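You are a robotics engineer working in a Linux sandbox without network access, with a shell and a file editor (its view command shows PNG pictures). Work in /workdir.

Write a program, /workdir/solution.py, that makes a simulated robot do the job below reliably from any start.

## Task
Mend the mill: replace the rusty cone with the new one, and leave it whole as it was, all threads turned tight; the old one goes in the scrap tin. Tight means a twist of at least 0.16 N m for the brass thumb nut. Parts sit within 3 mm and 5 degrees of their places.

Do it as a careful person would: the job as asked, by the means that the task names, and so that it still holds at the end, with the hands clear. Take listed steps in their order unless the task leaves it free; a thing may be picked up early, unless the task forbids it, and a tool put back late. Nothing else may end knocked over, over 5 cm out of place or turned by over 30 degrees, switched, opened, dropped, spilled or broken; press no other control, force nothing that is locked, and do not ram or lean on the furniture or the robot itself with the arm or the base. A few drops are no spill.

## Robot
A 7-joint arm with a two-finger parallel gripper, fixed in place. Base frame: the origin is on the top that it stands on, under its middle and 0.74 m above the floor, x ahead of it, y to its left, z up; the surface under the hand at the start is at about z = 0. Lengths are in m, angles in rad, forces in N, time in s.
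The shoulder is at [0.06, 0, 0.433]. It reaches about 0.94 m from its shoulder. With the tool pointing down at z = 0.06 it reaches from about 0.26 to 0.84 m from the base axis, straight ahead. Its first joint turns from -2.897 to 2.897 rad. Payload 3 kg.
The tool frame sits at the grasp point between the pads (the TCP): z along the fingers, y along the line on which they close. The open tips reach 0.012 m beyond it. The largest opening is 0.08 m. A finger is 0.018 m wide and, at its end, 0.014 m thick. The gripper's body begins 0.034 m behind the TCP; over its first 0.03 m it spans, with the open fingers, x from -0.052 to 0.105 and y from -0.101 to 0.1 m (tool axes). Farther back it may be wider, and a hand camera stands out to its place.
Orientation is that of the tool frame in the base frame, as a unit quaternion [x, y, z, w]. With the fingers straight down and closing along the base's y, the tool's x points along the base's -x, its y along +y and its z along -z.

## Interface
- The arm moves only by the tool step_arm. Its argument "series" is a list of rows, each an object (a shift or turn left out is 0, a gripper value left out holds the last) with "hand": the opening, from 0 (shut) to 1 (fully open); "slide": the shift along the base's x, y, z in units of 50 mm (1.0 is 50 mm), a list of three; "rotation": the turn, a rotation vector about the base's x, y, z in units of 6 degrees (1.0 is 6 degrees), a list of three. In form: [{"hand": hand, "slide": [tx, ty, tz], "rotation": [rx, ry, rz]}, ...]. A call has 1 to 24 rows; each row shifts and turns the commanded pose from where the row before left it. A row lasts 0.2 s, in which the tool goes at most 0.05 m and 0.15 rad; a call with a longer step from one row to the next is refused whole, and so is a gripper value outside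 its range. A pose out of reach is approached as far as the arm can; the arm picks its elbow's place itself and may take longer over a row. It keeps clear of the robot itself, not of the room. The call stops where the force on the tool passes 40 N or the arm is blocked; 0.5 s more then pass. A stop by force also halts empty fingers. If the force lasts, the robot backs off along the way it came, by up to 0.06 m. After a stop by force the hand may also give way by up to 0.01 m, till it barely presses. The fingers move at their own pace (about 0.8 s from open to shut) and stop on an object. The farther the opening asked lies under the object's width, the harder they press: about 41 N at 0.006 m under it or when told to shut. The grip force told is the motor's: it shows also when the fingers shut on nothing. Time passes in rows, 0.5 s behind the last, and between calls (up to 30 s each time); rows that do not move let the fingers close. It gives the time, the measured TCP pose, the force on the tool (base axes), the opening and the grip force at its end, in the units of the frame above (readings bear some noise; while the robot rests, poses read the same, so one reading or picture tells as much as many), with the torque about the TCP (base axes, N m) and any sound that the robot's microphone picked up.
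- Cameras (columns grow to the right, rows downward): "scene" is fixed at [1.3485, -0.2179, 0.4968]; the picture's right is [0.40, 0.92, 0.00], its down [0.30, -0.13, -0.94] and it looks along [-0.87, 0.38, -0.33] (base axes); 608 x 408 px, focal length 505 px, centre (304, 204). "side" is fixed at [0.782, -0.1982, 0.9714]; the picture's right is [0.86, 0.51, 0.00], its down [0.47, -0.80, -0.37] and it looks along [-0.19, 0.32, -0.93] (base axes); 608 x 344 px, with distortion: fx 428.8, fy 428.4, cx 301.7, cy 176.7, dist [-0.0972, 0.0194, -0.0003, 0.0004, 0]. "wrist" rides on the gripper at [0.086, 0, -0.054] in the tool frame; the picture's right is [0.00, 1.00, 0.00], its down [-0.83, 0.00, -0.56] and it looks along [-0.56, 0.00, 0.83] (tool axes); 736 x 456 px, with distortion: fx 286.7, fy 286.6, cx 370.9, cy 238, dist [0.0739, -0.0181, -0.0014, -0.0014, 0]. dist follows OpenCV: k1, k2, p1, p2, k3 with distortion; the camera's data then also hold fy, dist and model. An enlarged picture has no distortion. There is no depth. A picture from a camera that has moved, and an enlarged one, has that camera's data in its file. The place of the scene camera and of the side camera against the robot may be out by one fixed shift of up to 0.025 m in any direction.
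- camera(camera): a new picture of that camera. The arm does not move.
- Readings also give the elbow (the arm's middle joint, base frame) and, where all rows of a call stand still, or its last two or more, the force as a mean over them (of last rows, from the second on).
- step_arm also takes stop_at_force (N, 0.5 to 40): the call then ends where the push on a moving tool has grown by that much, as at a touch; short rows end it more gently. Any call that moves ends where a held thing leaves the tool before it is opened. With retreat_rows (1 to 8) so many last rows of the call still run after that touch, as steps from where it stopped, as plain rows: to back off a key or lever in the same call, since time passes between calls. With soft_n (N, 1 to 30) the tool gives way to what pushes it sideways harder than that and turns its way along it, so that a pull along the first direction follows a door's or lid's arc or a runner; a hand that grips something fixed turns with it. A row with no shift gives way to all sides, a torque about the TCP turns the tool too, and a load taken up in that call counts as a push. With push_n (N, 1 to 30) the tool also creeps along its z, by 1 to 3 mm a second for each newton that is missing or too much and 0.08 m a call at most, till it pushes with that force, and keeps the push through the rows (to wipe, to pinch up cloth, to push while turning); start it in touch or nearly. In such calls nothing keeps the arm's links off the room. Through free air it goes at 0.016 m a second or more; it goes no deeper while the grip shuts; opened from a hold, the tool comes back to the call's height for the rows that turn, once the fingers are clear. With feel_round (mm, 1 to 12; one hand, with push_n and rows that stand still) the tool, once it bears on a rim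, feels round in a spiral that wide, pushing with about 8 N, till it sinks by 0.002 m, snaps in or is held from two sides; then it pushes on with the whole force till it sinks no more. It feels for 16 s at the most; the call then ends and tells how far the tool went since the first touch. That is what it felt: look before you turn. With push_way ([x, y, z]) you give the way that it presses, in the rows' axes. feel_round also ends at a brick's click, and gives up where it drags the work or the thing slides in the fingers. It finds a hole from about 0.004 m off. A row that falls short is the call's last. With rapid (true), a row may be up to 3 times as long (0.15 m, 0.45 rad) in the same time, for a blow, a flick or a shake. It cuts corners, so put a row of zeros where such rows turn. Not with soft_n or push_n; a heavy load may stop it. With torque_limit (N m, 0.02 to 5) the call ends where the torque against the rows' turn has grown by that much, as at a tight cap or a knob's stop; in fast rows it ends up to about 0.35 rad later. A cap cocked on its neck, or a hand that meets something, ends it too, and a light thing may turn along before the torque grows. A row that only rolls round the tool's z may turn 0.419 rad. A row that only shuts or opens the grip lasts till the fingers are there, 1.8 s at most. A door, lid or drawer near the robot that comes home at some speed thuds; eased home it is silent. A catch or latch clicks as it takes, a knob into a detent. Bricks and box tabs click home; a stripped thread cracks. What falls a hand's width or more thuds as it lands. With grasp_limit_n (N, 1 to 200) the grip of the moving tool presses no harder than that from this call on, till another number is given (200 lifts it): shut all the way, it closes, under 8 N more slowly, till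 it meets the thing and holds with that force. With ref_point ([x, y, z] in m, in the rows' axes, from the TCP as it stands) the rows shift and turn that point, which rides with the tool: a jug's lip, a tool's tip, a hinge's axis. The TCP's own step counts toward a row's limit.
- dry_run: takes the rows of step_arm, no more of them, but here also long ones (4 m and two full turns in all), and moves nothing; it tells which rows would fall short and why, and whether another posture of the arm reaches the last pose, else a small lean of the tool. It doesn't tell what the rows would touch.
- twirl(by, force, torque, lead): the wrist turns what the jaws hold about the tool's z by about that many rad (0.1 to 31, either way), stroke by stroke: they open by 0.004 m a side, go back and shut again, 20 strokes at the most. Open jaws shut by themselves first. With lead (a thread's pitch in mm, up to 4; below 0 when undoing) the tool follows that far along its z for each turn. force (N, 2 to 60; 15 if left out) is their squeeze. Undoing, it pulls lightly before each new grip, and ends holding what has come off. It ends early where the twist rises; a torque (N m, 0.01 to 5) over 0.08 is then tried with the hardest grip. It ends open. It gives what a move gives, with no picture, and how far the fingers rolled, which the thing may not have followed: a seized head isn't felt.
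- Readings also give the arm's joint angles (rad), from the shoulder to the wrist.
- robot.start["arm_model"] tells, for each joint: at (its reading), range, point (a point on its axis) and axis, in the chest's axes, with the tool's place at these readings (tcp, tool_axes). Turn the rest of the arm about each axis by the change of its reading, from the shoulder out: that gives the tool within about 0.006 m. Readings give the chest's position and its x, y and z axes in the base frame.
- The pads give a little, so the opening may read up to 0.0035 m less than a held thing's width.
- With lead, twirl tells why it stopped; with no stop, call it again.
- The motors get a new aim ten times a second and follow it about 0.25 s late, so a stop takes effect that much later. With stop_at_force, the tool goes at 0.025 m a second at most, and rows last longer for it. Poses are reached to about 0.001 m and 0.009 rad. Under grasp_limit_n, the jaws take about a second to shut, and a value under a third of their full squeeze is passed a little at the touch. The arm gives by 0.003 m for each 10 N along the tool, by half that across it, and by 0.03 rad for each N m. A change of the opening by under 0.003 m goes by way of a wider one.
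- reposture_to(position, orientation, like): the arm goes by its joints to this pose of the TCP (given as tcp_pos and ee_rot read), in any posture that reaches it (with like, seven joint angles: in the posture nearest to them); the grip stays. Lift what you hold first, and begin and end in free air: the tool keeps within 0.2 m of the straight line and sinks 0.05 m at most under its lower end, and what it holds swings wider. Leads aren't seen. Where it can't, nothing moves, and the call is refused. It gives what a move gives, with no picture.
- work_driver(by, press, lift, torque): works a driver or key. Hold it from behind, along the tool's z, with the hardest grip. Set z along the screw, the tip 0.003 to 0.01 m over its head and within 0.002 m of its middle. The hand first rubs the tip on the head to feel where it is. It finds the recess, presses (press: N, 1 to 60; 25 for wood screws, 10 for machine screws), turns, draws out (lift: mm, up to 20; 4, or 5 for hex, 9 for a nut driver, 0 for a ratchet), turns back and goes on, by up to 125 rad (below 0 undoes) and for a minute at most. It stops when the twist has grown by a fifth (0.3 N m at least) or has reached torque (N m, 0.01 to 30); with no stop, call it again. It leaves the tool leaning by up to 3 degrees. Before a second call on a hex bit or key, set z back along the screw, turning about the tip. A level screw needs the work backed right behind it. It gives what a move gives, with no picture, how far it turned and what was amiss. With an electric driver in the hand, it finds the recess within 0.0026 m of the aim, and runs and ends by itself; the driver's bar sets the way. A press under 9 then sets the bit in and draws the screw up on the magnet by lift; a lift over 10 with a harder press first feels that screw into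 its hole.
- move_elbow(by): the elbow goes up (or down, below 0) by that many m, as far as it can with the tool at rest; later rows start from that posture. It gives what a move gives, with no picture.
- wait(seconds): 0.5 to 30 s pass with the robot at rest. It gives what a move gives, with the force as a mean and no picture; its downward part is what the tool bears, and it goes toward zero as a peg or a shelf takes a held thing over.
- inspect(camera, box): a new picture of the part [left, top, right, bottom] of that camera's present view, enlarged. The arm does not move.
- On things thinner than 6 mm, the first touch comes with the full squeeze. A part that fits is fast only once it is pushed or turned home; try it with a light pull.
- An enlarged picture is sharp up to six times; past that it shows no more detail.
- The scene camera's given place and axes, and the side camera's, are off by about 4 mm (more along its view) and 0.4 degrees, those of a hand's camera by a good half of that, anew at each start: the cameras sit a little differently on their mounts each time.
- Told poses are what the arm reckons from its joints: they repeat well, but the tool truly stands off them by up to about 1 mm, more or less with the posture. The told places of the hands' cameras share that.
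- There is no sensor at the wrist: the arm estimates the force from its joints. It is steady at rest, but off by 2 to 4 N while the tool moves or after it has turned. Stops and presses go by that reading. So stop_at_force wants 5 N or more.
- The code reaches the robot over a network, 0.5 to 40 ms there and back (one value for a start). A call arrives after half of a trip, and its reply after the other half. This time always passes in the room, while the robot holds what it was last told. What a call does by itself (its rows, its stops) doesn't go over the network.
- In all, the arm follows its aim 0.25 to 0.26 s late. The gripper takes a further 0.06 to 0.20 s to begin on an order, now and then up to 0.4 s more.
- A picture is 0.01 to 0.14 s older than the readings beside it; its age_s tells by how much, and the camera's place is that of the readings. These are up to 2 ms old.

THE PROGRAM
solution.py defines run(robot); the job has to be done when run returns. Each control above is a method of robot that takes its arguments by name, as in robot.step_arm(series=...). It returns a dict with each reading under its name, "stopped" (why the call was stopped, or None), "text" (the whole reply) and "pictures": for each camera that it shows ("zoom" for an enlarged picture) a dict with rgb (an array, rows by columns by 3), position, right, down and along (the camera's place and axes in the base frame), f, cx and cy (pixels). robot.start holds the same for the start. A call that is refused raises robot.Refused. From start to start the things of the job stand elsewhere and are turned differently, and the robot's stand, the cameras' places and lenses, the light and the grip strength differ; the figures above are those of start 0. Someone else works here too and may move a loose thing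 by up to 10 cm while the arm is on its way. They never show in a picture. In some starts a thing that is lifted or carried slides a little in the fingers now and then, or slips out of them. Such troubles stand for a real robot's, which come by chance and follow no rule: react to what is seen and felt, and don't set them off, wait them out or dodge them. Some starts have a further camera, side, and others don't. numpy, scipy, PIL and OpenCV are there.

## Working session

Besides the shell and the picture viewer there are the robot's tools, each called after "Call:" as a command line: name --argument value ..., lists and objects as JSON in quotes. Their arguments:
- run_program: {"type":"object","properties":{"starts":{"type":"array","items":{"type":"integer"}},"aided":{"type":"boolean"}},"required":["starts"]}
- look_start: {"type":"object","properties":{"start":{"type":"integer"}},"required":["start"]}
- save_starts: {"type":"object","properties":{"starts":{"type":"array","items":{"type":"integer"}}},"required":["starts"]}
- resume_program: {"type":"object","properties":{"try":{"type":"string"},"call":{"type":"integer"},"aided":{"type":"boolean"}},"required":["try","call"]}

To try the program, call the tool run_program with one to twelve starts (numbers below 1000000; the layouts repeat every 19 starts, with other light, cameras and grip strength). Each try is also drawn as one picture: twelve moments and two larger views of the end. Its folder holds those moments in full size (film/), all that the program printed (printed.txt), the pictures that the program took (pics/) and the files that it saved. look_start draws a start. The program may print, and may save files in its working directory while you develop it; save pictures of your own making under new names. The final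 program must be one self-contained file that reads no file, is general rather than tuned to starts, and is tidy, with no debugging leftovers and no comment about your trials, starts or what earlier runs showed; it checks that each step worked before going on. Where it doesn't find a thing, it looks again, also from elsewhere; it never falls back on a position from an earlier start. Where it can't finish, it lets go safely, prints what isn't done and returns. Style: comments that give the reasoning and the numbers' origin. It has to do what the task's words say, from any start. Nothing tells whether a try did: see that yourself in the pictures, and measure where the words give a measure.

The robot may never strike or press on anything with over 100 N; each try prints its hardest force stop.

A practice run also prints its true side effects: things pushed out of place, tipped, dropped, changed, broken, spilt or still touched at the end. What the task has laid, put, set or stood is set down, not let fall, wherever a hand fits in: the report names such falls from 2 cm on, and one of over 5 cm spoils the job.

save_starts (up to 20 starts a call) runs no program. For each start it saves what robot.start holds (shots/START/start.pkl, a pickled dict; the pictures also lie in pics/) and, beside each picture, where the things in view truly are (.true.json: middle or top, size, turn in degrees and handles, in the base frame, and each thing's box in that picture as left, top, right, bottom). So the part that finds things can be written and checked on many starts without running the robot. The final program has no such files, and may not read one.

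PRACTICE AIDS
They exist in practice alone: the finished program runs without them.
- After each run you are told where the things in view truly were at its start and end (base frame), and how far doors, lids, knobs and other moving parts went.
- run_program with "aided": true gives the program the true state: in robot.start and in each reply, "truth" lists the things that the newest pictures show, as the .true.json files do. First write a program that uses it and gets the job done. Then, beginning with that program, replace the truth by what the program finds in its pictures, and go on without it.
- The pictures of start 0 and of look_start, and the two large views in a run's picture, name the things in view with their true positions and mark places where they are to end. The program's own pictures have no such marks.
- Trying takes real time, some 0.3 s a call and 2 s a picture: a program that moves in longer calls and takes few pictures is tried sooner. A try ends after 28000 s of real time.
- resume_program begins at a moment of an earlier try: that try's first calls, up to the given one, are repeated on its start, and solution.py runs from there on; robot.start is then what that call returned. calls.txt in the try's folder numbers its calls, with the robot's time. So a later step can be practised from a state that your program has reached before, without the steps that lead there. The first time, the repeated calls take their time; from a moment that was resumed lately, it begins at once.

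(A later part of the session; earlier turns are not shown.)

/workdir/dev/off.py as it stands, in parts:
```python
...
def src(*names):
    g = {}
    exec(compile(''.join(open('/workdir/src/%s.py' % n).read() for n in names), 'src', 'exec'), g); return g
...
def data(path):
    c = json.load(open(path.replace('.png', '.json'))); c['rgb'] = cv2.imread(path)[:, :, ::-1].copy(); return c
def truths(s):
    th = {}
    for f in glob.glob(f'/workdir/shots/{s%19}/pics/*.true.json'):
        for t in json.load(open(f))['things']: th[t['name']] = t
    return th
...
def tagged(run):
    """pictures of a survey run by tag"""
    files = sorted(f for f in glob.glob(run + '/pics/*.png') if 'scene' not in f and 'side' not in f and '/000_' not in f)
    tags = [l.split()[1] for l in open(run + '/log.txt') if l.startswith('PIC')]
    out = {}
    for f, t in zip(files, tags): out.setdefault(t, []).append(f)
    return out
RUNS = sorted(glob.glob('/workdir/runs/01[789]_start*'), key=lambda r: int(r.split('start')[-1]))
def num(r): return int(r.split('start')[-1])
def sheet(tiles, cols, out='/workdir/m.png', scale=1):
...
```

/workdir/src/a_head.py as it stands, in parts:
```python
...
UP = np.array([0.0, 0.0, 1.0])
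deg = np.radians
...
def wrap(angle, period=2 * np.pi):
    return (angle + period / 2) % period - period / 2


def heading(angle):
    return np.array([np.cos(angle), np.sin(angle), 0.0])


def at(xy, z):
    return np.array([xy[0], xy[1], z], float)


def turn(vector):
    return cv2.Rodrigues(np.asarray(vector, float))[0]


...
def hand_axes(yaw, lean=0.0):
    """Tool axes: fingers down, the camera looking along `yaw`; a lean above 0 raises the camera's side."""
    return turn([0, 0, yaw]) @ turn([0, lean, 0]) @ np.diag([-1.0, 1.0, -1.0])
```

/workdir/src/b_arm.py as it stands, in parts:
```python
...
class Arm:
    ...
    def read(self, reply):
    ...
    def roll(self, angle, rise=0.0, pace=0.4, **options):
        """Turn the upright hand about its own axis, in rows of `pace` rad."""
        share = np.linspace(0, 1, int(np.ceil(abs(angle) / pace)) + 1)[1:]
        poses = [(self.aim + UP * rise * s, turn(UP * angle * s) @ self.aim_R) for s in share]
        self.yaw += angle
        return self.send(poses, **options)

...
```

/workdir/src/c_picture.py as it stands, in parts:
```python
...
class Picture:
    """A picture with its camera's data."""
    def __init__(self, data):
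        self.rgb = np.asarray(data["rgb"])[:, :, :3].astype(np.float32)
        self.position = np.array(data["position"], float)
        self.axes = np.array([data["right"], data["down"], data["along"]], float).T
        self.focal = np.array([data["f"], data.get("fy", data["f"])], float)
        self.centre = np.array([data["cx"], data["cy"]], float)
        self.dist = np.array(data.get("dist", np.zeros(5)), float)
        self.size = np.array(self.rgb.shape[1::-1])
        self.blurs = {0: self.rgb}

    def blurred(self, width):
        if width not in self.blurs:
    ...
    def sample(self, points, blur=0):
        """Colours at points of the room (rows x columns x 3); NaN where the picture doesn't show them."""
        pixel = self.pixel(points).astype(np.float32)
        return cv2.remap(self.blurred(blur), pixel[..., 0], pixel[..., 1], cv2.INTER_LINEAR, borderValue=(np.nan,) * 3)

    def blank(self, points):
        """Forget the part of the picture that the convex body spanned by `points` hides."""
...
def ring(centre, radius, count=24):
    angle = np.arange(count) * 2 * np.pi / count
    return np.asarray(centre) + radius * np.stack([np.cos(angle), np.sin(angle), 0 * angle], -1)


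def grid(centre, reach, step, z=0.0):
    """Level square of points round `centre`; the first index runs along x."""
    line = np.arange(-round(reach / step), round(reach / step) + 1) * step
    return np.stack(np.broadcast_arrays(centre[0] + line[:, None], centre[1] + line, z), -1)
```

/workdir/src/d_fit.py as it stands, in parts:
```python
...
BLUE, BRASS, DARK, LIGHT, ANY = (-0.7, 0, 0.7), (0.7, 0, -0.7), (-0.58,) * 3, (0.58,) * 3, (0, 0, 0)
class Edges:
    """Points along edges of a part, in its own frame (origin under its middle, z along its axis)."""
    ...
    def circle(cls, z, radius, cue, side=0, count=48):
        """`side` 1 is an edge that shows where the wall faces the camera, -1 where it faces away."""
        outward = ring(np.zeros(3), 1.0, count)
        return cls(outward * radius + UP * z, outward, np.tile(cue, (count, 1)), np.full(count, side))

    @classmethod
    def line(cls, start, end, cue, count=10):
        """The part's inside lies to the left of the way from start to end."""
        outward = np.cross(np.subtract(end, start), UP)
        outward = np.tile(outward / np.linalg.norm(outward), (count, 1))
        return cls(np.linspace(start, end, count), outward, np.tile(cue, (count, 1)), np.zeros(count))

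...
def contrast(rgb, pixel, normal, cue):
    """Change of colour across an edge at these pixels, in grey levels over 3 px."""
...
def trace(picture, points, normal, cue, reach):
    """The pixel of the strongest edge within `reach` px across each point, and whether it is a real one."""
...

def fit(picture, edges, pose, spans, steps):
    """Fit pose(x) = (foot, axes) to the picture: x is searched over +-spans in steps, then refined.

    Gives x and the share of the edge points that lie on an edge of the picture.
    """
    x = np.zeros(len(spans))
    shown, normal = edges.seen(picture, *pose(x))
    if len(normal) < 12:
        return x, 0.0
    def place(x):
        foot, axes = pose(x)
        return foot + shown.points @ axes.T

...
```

View /workdir/m.png

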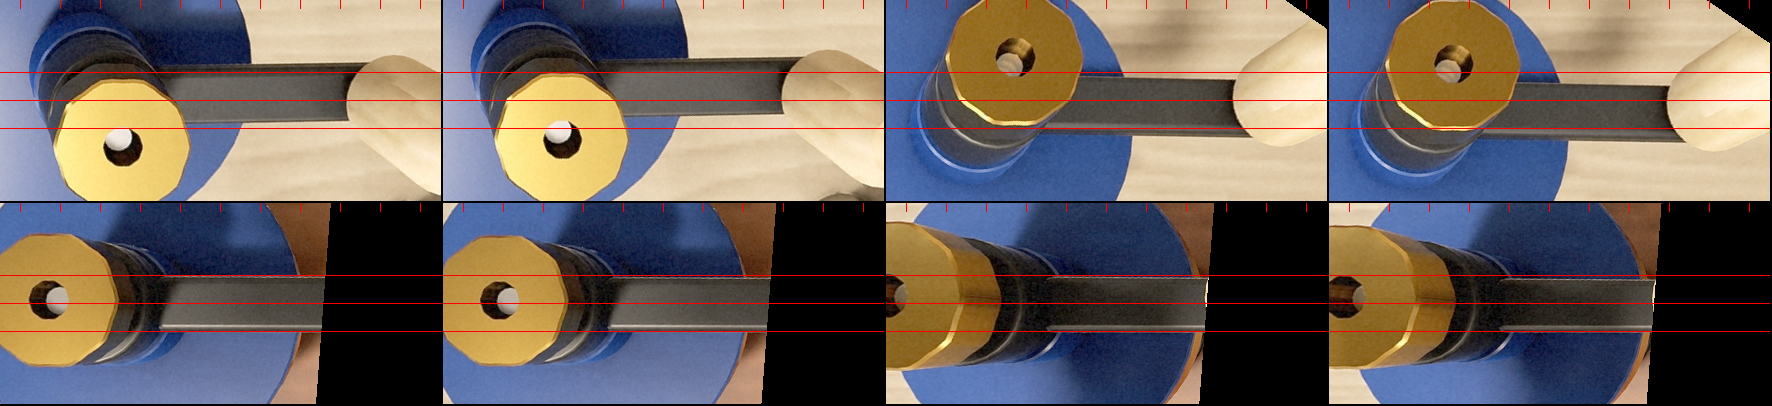

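```bash
cd /workdir && python3 - <<'EOF'
s=open('src/d_fit.py').read()
s=s.replace('''    def line(cls, start, end, cue, count=10):''','''    def line(cls, start, end, cue, side=0, count=10):''')
s=s.replace("np.tile(cue, (count, 1)), np.zeros(count))","np.tile(cue, (count, 1)), np.full(count, side))")
i=s.index('def fit(')
s=s[:i]+'''def fit(picture, edges, pose, spans):
    """Fit pose(x) = (foot, axes) to the picture: x is searched over +-spans, then refined.

    Gives x and the share of the edge points that lie on an edge of the picture.
    """
    x = np.zeros(len(spans))
    shown, normal = edges.seen(picture, *pose(x))
    if len(normal) < 12:
        return x, 0.0

    def pixel(x):
        foot, axes = pose(x)
        return picture.pixel(foot + shown.points @ axes.T)

    # Over a few millimetres each pixel moves in step with x, so one slope serves the whole search.
    # Its steps move the edges by 3 px, the width over which `contrast` responds.
    slope = np.array([(pixel(move) - pixel(-move)) / 2e-4 for move in 1e-4 * np.eye(len(x))])
    steps = 3 / (np.percentile(np.abs(np.sum(slope * normal, 2)), 90, axis=1) + 1e-9)
    counts = np.minimum(np.round(spans / steps), 40).astype(int)
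    trials = (np.indices(2 * counts + 1).reshape(len(x), -1).T - counts) * spans / np.maximum(counts, 1)
    start, scores = pixel(x), []
    for batch in np.array_split(trials, len(trials) // 4000 + 1):
        across = contrast(picture.blurred(1.6), start + np.tensordot(batch, slope, 1), normal, shown.cue)
        scores.append(np.clip(across, -10, 25).mean(1))
    x = trials[np.concatenate(scores).argmax()]

    for reach in (5, 3, 2.5):
        foot, axes = pose(x)
        shown, normal = edges.seen(picture, foot, axes)
        if len(normal) < 12:
            return x, 0.0
        found, real = trace(picture, foot + shown.points @ axes.T, normal, shown.cue, reach)

        def misses(x):
            return np.where(real, np.sum((pixel(x) - found) * normal, 1), 0)

        x = least_squares(lambda y: np.r_[misses(y), 0.1 * (y - x) / steps], x, loss="cauchy", x_scale=steps).x
    return x, np.mean(real & (np.abs(misses(x)) < 2))


def sightings(pictures, edges, centre, reach, yaws=(0.0,), step=0.002, z=0.0, cap=50):
    """How well a level part fits at each place round `centre`: gives the places, their scores and yaws.

    The score is the mean contrast of its edges, in all pictures that show most of them, as a share of `cap`.
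    """
    border = int(np.ceil(np.abs(edges.points[:, :2]).max() * 1.5 / step)) + 2
    places = grid(centre, reach, step, z)
    size = len(places)
    total, views = np.zeros((len(yaws), size, size), np.float32), np.zeros((len(yaws), size, size), np.float32)
    for picture in pictures:
        # Seen from straight above at an edge's own height, moving the part only shifts that edge.
        layers = {height: picture.sample(grid(centre, (size // 2 + border) * step, step, z + height), 0.7)
                  for height in set(edges.points[:, 2])}
        toward = (picture.position - places).astype(np.float32)
        for index, yaw in enumerate(yaws):
            axes, score, count = turn(UP * yaw), 0, 0
            for point, outward, cue, side in zip(edges.points @ axes.T, edges.outward @ axes.T, edges.cue, edges.side):
                (i, j), (k, m) = np.round(point[:2] / step + [-outward[:2], outward[:2]]).astype(int) + border
                layer = layers[min(layers, key=lambda height: abs(height - point[2]))]
                change = layer[i:i + size, j:j + size] - layer[k:k + size, m:m + size]
                change = change @ cue.astype(np.float32) if cue.any() else np.linalg.norm(change, axis=-1)
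                shown = np.isfinite(change)
                if side:
                    shown &= side * (toward @ outward.astype(np.float32)) > 0
                score, count = score + np.where(shown, np.clip(change / cap, -0.5, 1), 0), count + shown
            enough = count >= 0.6 * np.sum(1 - np.abs(edges.side) / 2)
            total[index] += np.where(enough, score / np.maximum(count, 1), 0)
            views[index] += enough
    scores = total / (views + 0.1)
    return places, scores.max(0), np.asarray(yaws)[scores.argmax(0)]


def peaks(places, scores, yaws, least, count=4):
    """The best separate sightings, as (place, yaw), best first."""
    tops = np.argwhere((scores == ndimage.maximum_filter(scores, 9)) & (scores > least))
    return [(places[i, j], yaws[i, j]) for i, j in sorted(tops, key=lambda top: -scores[tuple(top)])[:count]]
'''
open('src/d_fit.py','w').write(s)
EOF
cat > src/e_parts.py <<'EOF'


# ---------------------------------------------------------------------------------------------
# The mill's parts. Sizes and heights (m) were measured on the mill; they are the make's, not a place's.
# ---------------------------------------------------------------------------------------------

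SPINDLE_TOP = 0.185
PITCH = 0.00125         # the spindle's thread is an M8


def wall(radius, low, high, cue, count=48):
    """A cylinder's outline: the near half of its lower edge and the far half of its upper edge."""
    return Edges.circle(low, radius, cue, 1, count) + Edges.circle(high, radius, cue, -1, count)


def frame(half_x, half_y, z, cue, side=0, share=0.7, count=6):
    """A rectangle's sides, without the corners."""
    corners = np.array([[1, -1, 1], [1, 1, 1], [-1, 1, 1], [-1, -1, 1]]) * [half_x, half_y, z]
    sides = [Edges.line(a + (b - a) * (1 - share) / 2, b - (b - a) * (1 - share) / 2, cue, side, count)
             for a, b in zip(corners, np.roll(corners, -1, 0))]
    return sum(sides[1:], sides[0])


def bar(start, end, half, low, high, cue):
    """The outline of a flat bar along x."""
    sides = [Edges.line((a, y, z), (b, y, z), cue, side, 12)
             for a, b, y in ((start, end, -half), (end, start, half)) for z, side in ((low, 1), (high, -1))]
    return sum(sides[1:], sides[0])


NUT_TOP = Edges.circle(0.0153, 0.01455, BRASS, -1) + Edges.circle(0.016, 0.00415, DARK, 0, 24)
NUT_EDGES = NUT_TOP + Edges.circle(0.003, 0.01455, BRASS, 1)
CRANK_ARM = bar(0.021, 0.05, 0.0065, 0.0005, 0.0045, DARK)
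CRANK_HUB = wall(0.015, 0.001, 0.0148, DARK)
LID_EDGES = wall(0.046, 0.007, 0.008, BLUE, 72)
HOPPER_EDGES = wall(0.044, 0.032, 0.047, BRASS, 72)
CONE_BORE = Edges.circle(0.09, 0.0044, DARK, 0, 32)
CONE_SQUARE = frame(0.0058, 0.0058, 0.09, ANY, count=8)
TIN_EDGES = frame(0.063, 0.053, 0.004, BLUE, 1) + frame(0.066, 0.056, 0.03, BLUE, -1)


class Part:
    """A part, where it is now, and how it is held.

    seat: height of its foot in the mill.  grip: the TCP in its own frame.  width: the opening read there.
    opening: of the fingers round it.  solids: upright cylinders (x, radius, height) that contain it.
    turns: how many of its yaws look alike (0 if it is round).  lean: of the hand that holds it.
    """

    def __init__(self, name, seat, grip, width, opening, solids, edges, turns=0, lean=0.0):
        self.name, self.seat, self.grip, self.width, self.opening = name, seat, np.array(grip), width, opening
        self.solids, self.edges, self.turns, self.lean = solids, edges, turns, lean
        self.foot, self.yaw = None, 0.0

    def cylinders(self, foot=None, yaw=None):
        """Its solids as (x, y, radius, top), where it is or at another pose."""
        foot, yaw = (self.foot, self.yaw) if foot is None else (foot, yaw)
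        return [(*(foot + x * heading(yaw))[:2], radius, foot[2] + height) for x, radius, height in self.solids]

    def outline(self, foot, yaw):
        return np.vstack([ring((x, y, z), radius, 12) for x, y, radius, top in self.cylinders(foot, yaw)
                          for z in (foot[2], top)])

    def tcp(self, foot, yaw):
        return foot + turn(UP * yaw) @ self.grip


def make_parts():
    # The finger tips reach 0.012 m past the TCP: each grip keeps them 1.5 mm or more off what lies below.
    # The hopper is wider than the hand opens. Its rim is pinched, with a lean that keeps the palm off the spindle.
    cone = dict(seat=0.083, grip=(0, 0, 0.088), width=0.013, opening=0.03, solids=[(0, 0.018, 0.09)], turns=4)
    return (Part("nut", 0.174, (0, 0, 0.014), 0.029, 0.045, [(0, 0.015, 0.016)], NUT_EDGES),
            Part("crank", 0.157, (0, 0, 0.014), 0.029, 0.045, [(0, 0.015, 0.016), (0.035, 0.01, 0.005), (0.07, 0.012, 0.04)],
                 CRANK_HUB + CRANK_ARM, turns=1),
            Part("lid", 0.134, (0, 0, 0.025), 0.029, 0.048, [(0, 0.046, 0.009), (0, 0.016, 0.023)], LID_EDGES),
            Part("hopper", 0.093, (0, -0.0425, 0.0475), 0.004, 0.016, [(0, 0.044, 0.047)], HOPPER_EDGES, lean=deg(45)),
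            Part("rusty cone", edges=CONE_BORE + CONE_SQUARE, **cone),
            Part("new cone", edges=CONE_BORE + CONE_SQUARE, **cone),
            Part("tin", 0.0, (0, 0, 0), 0.0, 0.0, [(-0.012, 0.075, 0.03), (0.012, 0.075, 0.03)], TIN_EDGES, turns=2))
EOF
cat > src/f_eyes.py <<'EOF'


# ---------------------------------------------------------------------------------------------
# The wrist camera
# ---------------------------------------------------------------------------------------------

def level(foot, yaw):
    """Pose of a level part, shifted by x[0], x[1] and turned by x[2] if that is given."""
    return lambda x: (foot + [x[0], x[1], 0], turn(UP * (yaw + sum(x[2:]))))


class Eyes:
    """Pictures of the wrist camera, corrected for the way it truly sits on its mount."""

    def __init__(self, robot, arm):
        self.robot, self.arm = robot, arm
        self.error = np.zeros(6)        # shift and turn of the camera, in its own axes
        self.lens = Picture(robot.camera(camera="wrist")["pictures"]["wrist"])
        self.mount = arm.R.T @ (self.lens.position - arm.p), arm.R.T @ self.lens.axes

    def develop(self, data):
        """The picture with its camera's place corrected, and without the fingers."""
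        arm, picture = self.arm, Picture(data)
        picture.correct(self.error)
        for side in (-1, 1):
            # Pad and finger tip, then the finger's upper part, which stands 0.012 m farther out.
            for layers in (((0.012, 0.0, 0.014), (-0.009, 0.0, 0.015)), ((-0.009, 0.002, 0.016), (-0.04, 0.006, 0.03))):
                corners = [(x, side * (arm.gap / 2 + y), z) for z, *span in layers for y in span for x in (-0.01, 0.01)]
                picture.blank(arm.p + np.array(corners) @ arm.R.T)
        return picture

    def look(self):
        return self.develop(self.robot.camera(camera="wrist")["pictures"]["wrist"])

    def zoom(self, points, margin):
        """An enlarged picture of the points and `margin` metres round them."""
        lens = self.lens
        lens.position, lens.axes = self.arm.p + self.arm.R @ self.mount[0], self.arm.R @ self.mount[1]
        pixel = np.clip(lens.pixel(points), 0, lens.size)
        margin = margin * lens.focal[0] / np.linalg.norm(np.mean(points, 0) - lens.position)
        # Up to five times: more only stretches the edges that the fits look for.
        half = lens.size / 2 * np.clip(np.max((np.ptp(pixel, axis=0) + 2 * margin) / lens.size), 0.2, 1)
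        middle = np.clip((pixel.min(0) + pixel.max(0)) / 2, half, lens.size - half)
        box = [int(round(side)) for side in np.r_[middle - half, middle + half]]
        return self.develop(self.robot.inspect(camera="wrist", box=box)["pictures"]["zoom"])

    def calibrate(self, views, nut, lid):
        """Find the camera's error and the mill's axis from views of the nut and the lid.

        As the hand turns about the mill, a camera error turns with it and the mill does not.
        """
        found = []
        for picture in views:
            shift, share = fit(picture, LID_EDGES, lambda x: (lid + x, np.eye(3)), [0.008, 0.008, 0.0])
            nudge, nut_share = fit(picture, NUT_TOP, level(nut + shift, 0), [0.003, 0.003])
            for index, edges, foot, good in ((0, LID_EDGES, lid + shift, share > 0.45),
                                             (1, NUT_TOP, nut + shift + at(nudge, 0), nut_share > 0.45)):
                if good:
                    shown, normal = edges.seen(picture, foot, np.eye(3))
                    pixel, real = trace(picture, foot + shown.points, normal, shown.cue, 3)
                    found.append((picture, index, shown.points[real], normal[real], pixel[real]))
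        if min(sum(index == kind for _, index, *_ in found) for kind in (0, 1)) < len(views) - 1:
            return None

        def misses(x):
            feet = lid + at(x[6:8], 0), nut + at(x[8:10], 0)
            return np.concatenate([np.sum((picture.correct(x[:6]).pixel(feet[index] + points) - pixel) * normal, 1)
                                   for picture, index, points, normal, pixel in found])

        # The mount is out by some 3 mm and 0.25 degrees; the mill's place is left free.
        spread, x, weights = np.array([0.003] * 3 + [deg(0.25)] * 3 + [0.05] * 4), np.zeros(10), 1.0
        for _ in range(4):
            x = least_squares(lambda y: np.r_[0.4 * weights * misses(y), y / spread], x, x_scale=1e-3).x
            weights = 1 / np.sqrt(1 + misses(x) ** 2)
        if np.median(np.abs(misses(x))) > 1.0:
            return None
        self.error = x[:6]
        return nut[:2] + x[8:10]

    def check(self, part, foot, yaw, span=0.008):
        """Enlarge a level part near that pose; gives its foot, its yaw and the share of its edges found."""
        picture = self.zoom(part.outline(foot, yaw) if part.turns != 4 else ring(foot + UP * 0.09, 0.009), span + 0.004)
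        if part.turns == 4:
            # The round bore gives the place. Only then is the square's turn searched.
            x, share = fit(picture, CONE_BORE, level(foot, 0), [span, span])
            foot = foot + at(x, 0)
            return foot, best_yaw([picture], CONE_SQUARE, foot, np.pi / 2), share
        x, share = fit(picture, part.edges, level(foot, yaw), [span, span] + [0.12] * bool(part.turns))
        return foot + at(x, 0), yaw + sum(x[2:]), share


def best_yaw(pictures, edges, foot, period=2 * np.pi):
    """The turn about its foot at which a part's edges fit the pictures best."""
    yaws, scores = np.arange(0, period, deg(1)), []
    for yaw in yaws:
        axes, score = turn(UP * yaw), 0.0
        for picture in pictures:
            shown, normal = edges.seen(picture, foot, axes)
            if len(normal):
                across = contrast(picture.blurred(1.6), picture.pixel(foot + shown.points @ axes.T)[None], normal, shown.cue)
                score += np.sum(np.clip(across, -10, 40))
        scores.append(score)
    return yaws[ndimage.gaussian_filter1d(scores, 1.5, mode="wrap").argmax()]
EOF
python3 - <<'EOF'
s=open('/workdir/src/c_picture.py').read()
s=s.replace('''        self.blurs = {0: self.rgb}

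    def blurred''','''        self.told, self.blurs = (self.position, self.axes), {0: self.rgb}

    def correct(self, error):
        """Put the camera off its told pose by a shift and a turn in its own axes."""
        position, axes = self.told
        self.position, self.axes = position + axes @ error[:3], axes @ turn(error[3:])
        return self

    def blurred''')
s=s.replace('''        rgb = np.asarray(data["rgb"])''','''XX''')
open('/workdir/src/c_picture.py','w').write(s)
EOF
cat > src/g_table.py <<'EOF'


# ---------------------------------------------------------------------------------------------
# The table: where it is bare, and where the hand has room
# ---------------------------------------------------------------------------------------------

TALL = 0.28         # what isn't table or a known part counts as being as tall as the leaflet

# The hand as balls (x, y, z, radius) in the tool frame: palm, box, camera with its bracket, wrist.
HAND = np.array([(0, y, z, 0.022) for y in np.linspace(-0.08, 0.08, 7) for z in (-0.055, -0.09)]
                + [(-0.04, 0, -0.066, 0.022), (0.094, 0, -0.071, 0.022), (0.06, 0, -0.1, 0.02),
                   (0, 0, -0.17, 0.09), (0, 0, -0.26, 0.09)])


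def tint(rgb):
    """Red against blue and against green. The terms in green undo the camera's paling of bright things."""
    log, green = np.log(rgb + 8), rgb[..., 1] - 200
    return np.stack([log[..., 0] - log[..., 2] + 0.0027 * green, log[..., 0] - log[..., 1] + 0.001 * green], -1)


class Table:
    STEP, REACH = 0.005, 0.55

    def __init__(self, mill, pictures):
        """Map the bare wood round the mill from pictures in which the mill itself is blanked."""
        self.mill, self.cells = mill, grid(mill, self.REACH, self.STEP)
        self.distance = np.linalg.norm(self.cells - mill, axis=-1)
        wood, seen = 0, 0
        for picture in pictures:
            tints = tint(picture.sample(self.cells, 1.0))
            shown = np.isfinite(tints[..., 0])
            # Most of what lies round the mill is table. Paper and tin are colder than it, the floor is redder.
            off = tints - np.median(tints[shown & (self.distance < 0.22)], axis=0)
            wood, seen = wood + np.all((off > [-0.07, -0.04]) & (off < [0.11, 0.055]), -1), seen + shown
        self.bare = ((seen > 0) & (wood >= 0.6 * seen)) | (self.distance < 0.112)
        # Close the specks of grain, then drop the scraps that the leaflet's print leaves.
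        self.bare = self.shrunk(self.grown(self.bare, 0.005), 0.005) & (self.distance < self.REACH - 0.01)
        labels = ndimage.label(self.shrunk(self.bare, 0.02))[0]
        self.bare &= self.grown(labels == labels[len(labels) // 2, len(labels) // 2], 0.025)
        self.top = self.shrunk(self.grown(self.bare, 0.075), 0.075)      # with the things that stand on it
        self.update([])

    def grown(self, mask, by):
        return ndimage.distance_transform_edt(~mask) * self.STEP <= by + 1e-9

    def shrunk(self, mask, by):
        return ~self.grown(~mask, by)

    def signed(self, mask):
        return (ndimage.distance_transform_edt(mask) - ndimage.distance_transform_edt(~mask)) * self.STEP

    def update(self, parts):
        """These parts are known by name from now on, so they are taken out of the map."""
        for x, y, radius, _ in [solid for part in parts for solid in part.cylinders()]:
            self.bare |= (np.linalg.norm(self.cells - [x, y, 0], axis=-1) < radius + 0.02) & self.top
        self.room = self.signed(self.bare)
        self.air = self.signed(self.shrunk(self.grown(self.bare, 0.025), 0.025))    # knots and shadows are flat

    def lookup(self, field, points):
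        index = np.round((np.asarray(points)[..., :2] - self.cells[0, 0, :2]) / self.STEP).astype(int)
        index = np.clip(index, 0, len(field) - 1)
        return field[index[..., 0], index[..., 1]]

    def cylinders(self, parts):
        """What stands on the table: the mill's plate, box and spindle, and the parts."""
        mill = [(*self.mill[:2], radius, top) for radius, top in ((0.106, 0.012), (0.086, 0.082), (0.005, SPINDLE_TOP))]
        return np.array(mill + [solid for part in parts if part.foot is not None for solid in part.cylinders()])

    def clearance(self, tcps, yaw, lean, opening, parts):
        """Least distance of the hand from all that stands on the table, for each of these places of the TCP."""
        fingers = [(0, side * (opening / 2 + y), z, 0.011) for side in (-1, 1) for y, z in ((0.005, 0.002), (0.016, -0.022))]
        balls = np.vstack([HAND, fingers])
        centres, radius = np.asarray(tcps)[..., None, :] + balls[:, :3] @ hand_axes(yaw, lean).T, balls[:, 3]
        gaps = np.hypot(np.maximum(self.lookup(self.air, centres), 0), np.maximum(centres[..., 2] - TALL, 0))
        gaps = np.where(gaps > 0, gaps, self.lookup(self.air, centres))
        for x, y, width, top in self.cylinders(parts):
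            beside, above = np.linalg.norm(centres[..., :2] - [x, y], axis=-1) - width, centres[..., 2] - top
            outside = np.hypot(np.maximum(beside, 0), np.maximum(above, 0))
            gaps = np.minimum(gaps, outside + np.minimum(np.maximum(beside, above), 0))
        return (gaps - radius).min(-1)

    def standing_room(self, part, feet, yaw, parts):
        """Least distance of the part, standing at each of these places, from the wood's end and other things."""
        gaps = []
        for along, radius, _ in part.solids:
            centres = feet + along * heading(yaw)
            gaps.append(self.lookup(self.room, centres) - radius)
            gaps += [np.linalg.norm(centres[..., :2] - [x, y], axis=-1) - width - radius
                     for x, y, width, _ in self.cylinders(parts)]
        return np.min(gaps, 0)
EOF
cat > /tmp/t1.py <<'EOF'
import sys; sys.path.insert(0,'/workdir/dev')
from off import *
import warnings,time; warnings.simplefilter('ignore')
globals().update(src('a_head','b_arm','c_picture','d_fit','e_parts','f_eyes','g_table'))
class A: pass
def eyes_for(f):
    d=data(f); p=Picture(d); e=Eyes.__new__(Eyes); e.error=np.zeros(6); a=A(); e.arm=a; a.gap=0.08
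    Rc=np.array([[0,1,0],[-0.8285,0,-0.56],[-0.56,0,0.8285]]).T; a.R=p.axes@Rc.T; a.p=p.position-a.R@[0.0855,0,-0.0544]
    return e,d
def dev(f,err=None,gap=0.08):
    e,d=eyes_for(f); e.arm.gap=gap
    if err is not None: e.error=err
    return e.develop(d)
if __name__=='__main__':
  tiles=[]
  for r in RUNS:
    s=num(r); T=truths(s); M=at(T['brass hopper']['centre'],0); Y=deg(T['brass hopper']['yaw']); t=tagged(r)
    nut,crank,lid,hopper,old,new,tin=make_parts()
    t0=time.time(); out=''
    P=[dev(f) for f in t['start']]
    S=sightings(P,LID_EDGES[::3],P[0].position,0.55,step=0.004,z=lid.seat,cap=30); pk=peaks(*S,0.1)
    out+='lid %s %s'%(np.round((pk[0][0]-M)[:2]*1e3),np.round([S[1][np.all(S[0]==p[0],-1)][0] for p in pk[:2]],2))
    e=eyes_for(t['cal'][0])[0]; V=[dev(f) for f in t['cal']]
    m=e.calibrate(V,M+UP*nut.seat,M+UP*lid.seat); out+=' cal %s %s'%(np.round((m-M[:2])*1e3,1),np.round(e.error[:3]*1e3,1)); m=at(m,0)
    pickle.dump((e.error,m),open(r+'/cal.pkl','wb'))
    y=best_yaw([v.correct(e.error) for v in V[:3]],CRANK_ARM,m+UP*crank.seat); out+=' yaw %.1f'%np.degrees(wrap(y-Y))
    P=[dev(f,e.error) for f in t['survey']]
    for p in (nut,crank,lid): p.foot,p.yaw=m+UP*p.seat,y
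    for p in P:
        p.blank(np.vstack([ring(m,0.106),ring(m+UP*0.08,0.086),lid.outline(lid.foot,0)])); p.blank(crank.outline(crank.foot,y)); p.blank(nut.outline(nut.foot,y))
    tb=Table(m,P); t1=time.time()
    def show(S,pk,true): return ' '.join('%.2f(%d)'%(S[1][np.all(S[0]==p[0],-1)][0],1e3*np.linalg.norm((p[0]-true)[:2])) for p in pk[:3])
    S=list(sightings(P,TIN_EDGES,m,0.48,np.arange(0,np.pi,deg(10)),step=0.006,cap=20)); S[1]=S[1]*tb.lookup(tb.top,S[0]); pk=peaks(*S,0.1); out+=' tin '+show(S,pk,T['scrap']['top']); tin.foot,tin.yaw=pk[0]; t2=time.time()
    S=list(sightings(P,CONE_BORE[::2],m,0.4,step=0.002,cap=120)); S[1]=S[1]*tb.lookup(tb.top,S[0]); pk=peaks(*S,0.1); out+=' cone '+show(S,pk,T['new cone']['centre']); new.foot=pk[0][0]
    tb.update([tin,new]); print(s,out,'%.1f %.1f %.1f'%(t1-t0,t2-t1,time.time()-t2))
    im=np.nan_to_num(np.nanmean([p.sample(tb.cells) for p in P],0)); im[tb.air<0]*=[1,0.4,0.4]; im[(tb.air>0)&~tb.bare]=[0,0,255]; tiles.append(im)
  sheet(tiles,7)
EOF
python3 /tmp/t1.py
```

```text
2 lid [-4.  3.] [0.81 0.4 ] cal [ 0.3 -0.8] [ 2.5 -0.2 -2.8] yaw 0.0 tin 0.87(0) 0.29(344) 0.25(391) cone 0.83(2) 0.54(98) 0.52(343) 0.9 0.3 0.1
19 lid [-1.  2.] [0.82 0.45] cal [0.8 0.2] [-0.8  1.3 -3.8] yaw 0.0 tin 0.87(5) 0.41(53) 0.33(276) cone 0.90(2) 0.68(583) 0.59(575) 0.8 0.3 0.1
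20 lid [3. 2.] [0.82 0.43] cal [-0.3 -0.1] [-0.5  0.2 -1. ] yaw 0.0 tin 0.90(2) 0.40(194) 0.30(280) cone 0.95(0) 0.50(322) 0.45(568) 0.8 0.3 0.1
22 lid [-2. -3.] [0.87 0.35] cal [ 0.4 -0. ] [ 0.3  0.9 -2.9] yaw 0.0 tin 0.81(2) 0.36(375) 0.35(282) cone 0.82(1) 0.44(268) 0.44(312) 0.8 0.4 0.1
23 lid [ 1. -1.] [0.84 0.41] cal [-0.  -0.7] [ 0.1 -0.  -3.1] yaw -1.0 tin 0.79(4) 0.42(355) 0.41(363) cone 0.91(2) 0.60(261) 0.51(13) 0.9 0.4 0.1
24 lid [1. 0.] [0.76 0.4 ] cal [-0.5  0.5] [-1.8 -1.1  5. ] yaw 0.0 tin 0.86(4) 0.47(279) 0.30(353) cone 0.94(0) 0.49(251) 0.48(250) 0.9 0.4 0.1
25 lid [-0.  1.] [0.82 0.36] cal [ 0.7 -0.5] [-0.  -2.   0.7] yaw 0.0 tin 0.92(6) 0.22(205) 0.22(395) cone 0.94(1) 0.63(366) 0.59(342) 0.9 0.4 0.1
26 lid [ 0. -2.] [0.83 0.45] cal [ 0.5 -0.7] [0.3 2.2 0.7] yaw -1.0 tin 0.89(1) 0.38(380) 0.36(437) cone 0.93(0) 0.55(164) 0.53(103) 0.9 0.4 0.1
27 lid [ 2. -2.] [0.92 0.31] cal [-0.6 -0.6] [-0.9 -1.6 -3.3] yaw 0.0 tin 0.85(7) 0.35(263) 0.33(327) cone 0.91(1) 0.57(191) 0.48(127) 0.9 0.4 0.1
28 lid [-7.  5.] [0.77 0.4 ] cal [0.1 0.4] [ 0.4  2.4 -6.3] yaw 0.0 tin 0.86(5) 0.39(253) 0.37(301) cone 0.92(0) 0.62(560) 0.51(304) 0.9 0.4 0.1
29 lid [ 2. -0.] [0.9  0.33] cal [ 0.2 -0.8] [-1.2 -0.   1.4] yaw 0.0 tin 0.86(0) 0.40(59) 0.38(254) cone 0.89(1) 0.52(68) 0.46(77) 0.9 0.3 0.1
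30 lid [1. 0.] [0.75 0.44] cal [-0.4  0.7] [-1.1 -0.1  0.3] yaw -1.0 tin 0.83(2) 0.34(257) 0.29(201) cone 0.94(2) 0.51(323) 0.50(206) 0.9 0.4 0.1
31 lid [ 6. -2.] [0.83 0.32] cal [ 1.2 -0.5] [-1.  -0.   1.5] yaw 0.0 tin 0.92(8) 0.33(343) 0.31(209) cone 0.91(0) 0.59(172) 0.51(184) 0.8 0.4 0.1
```

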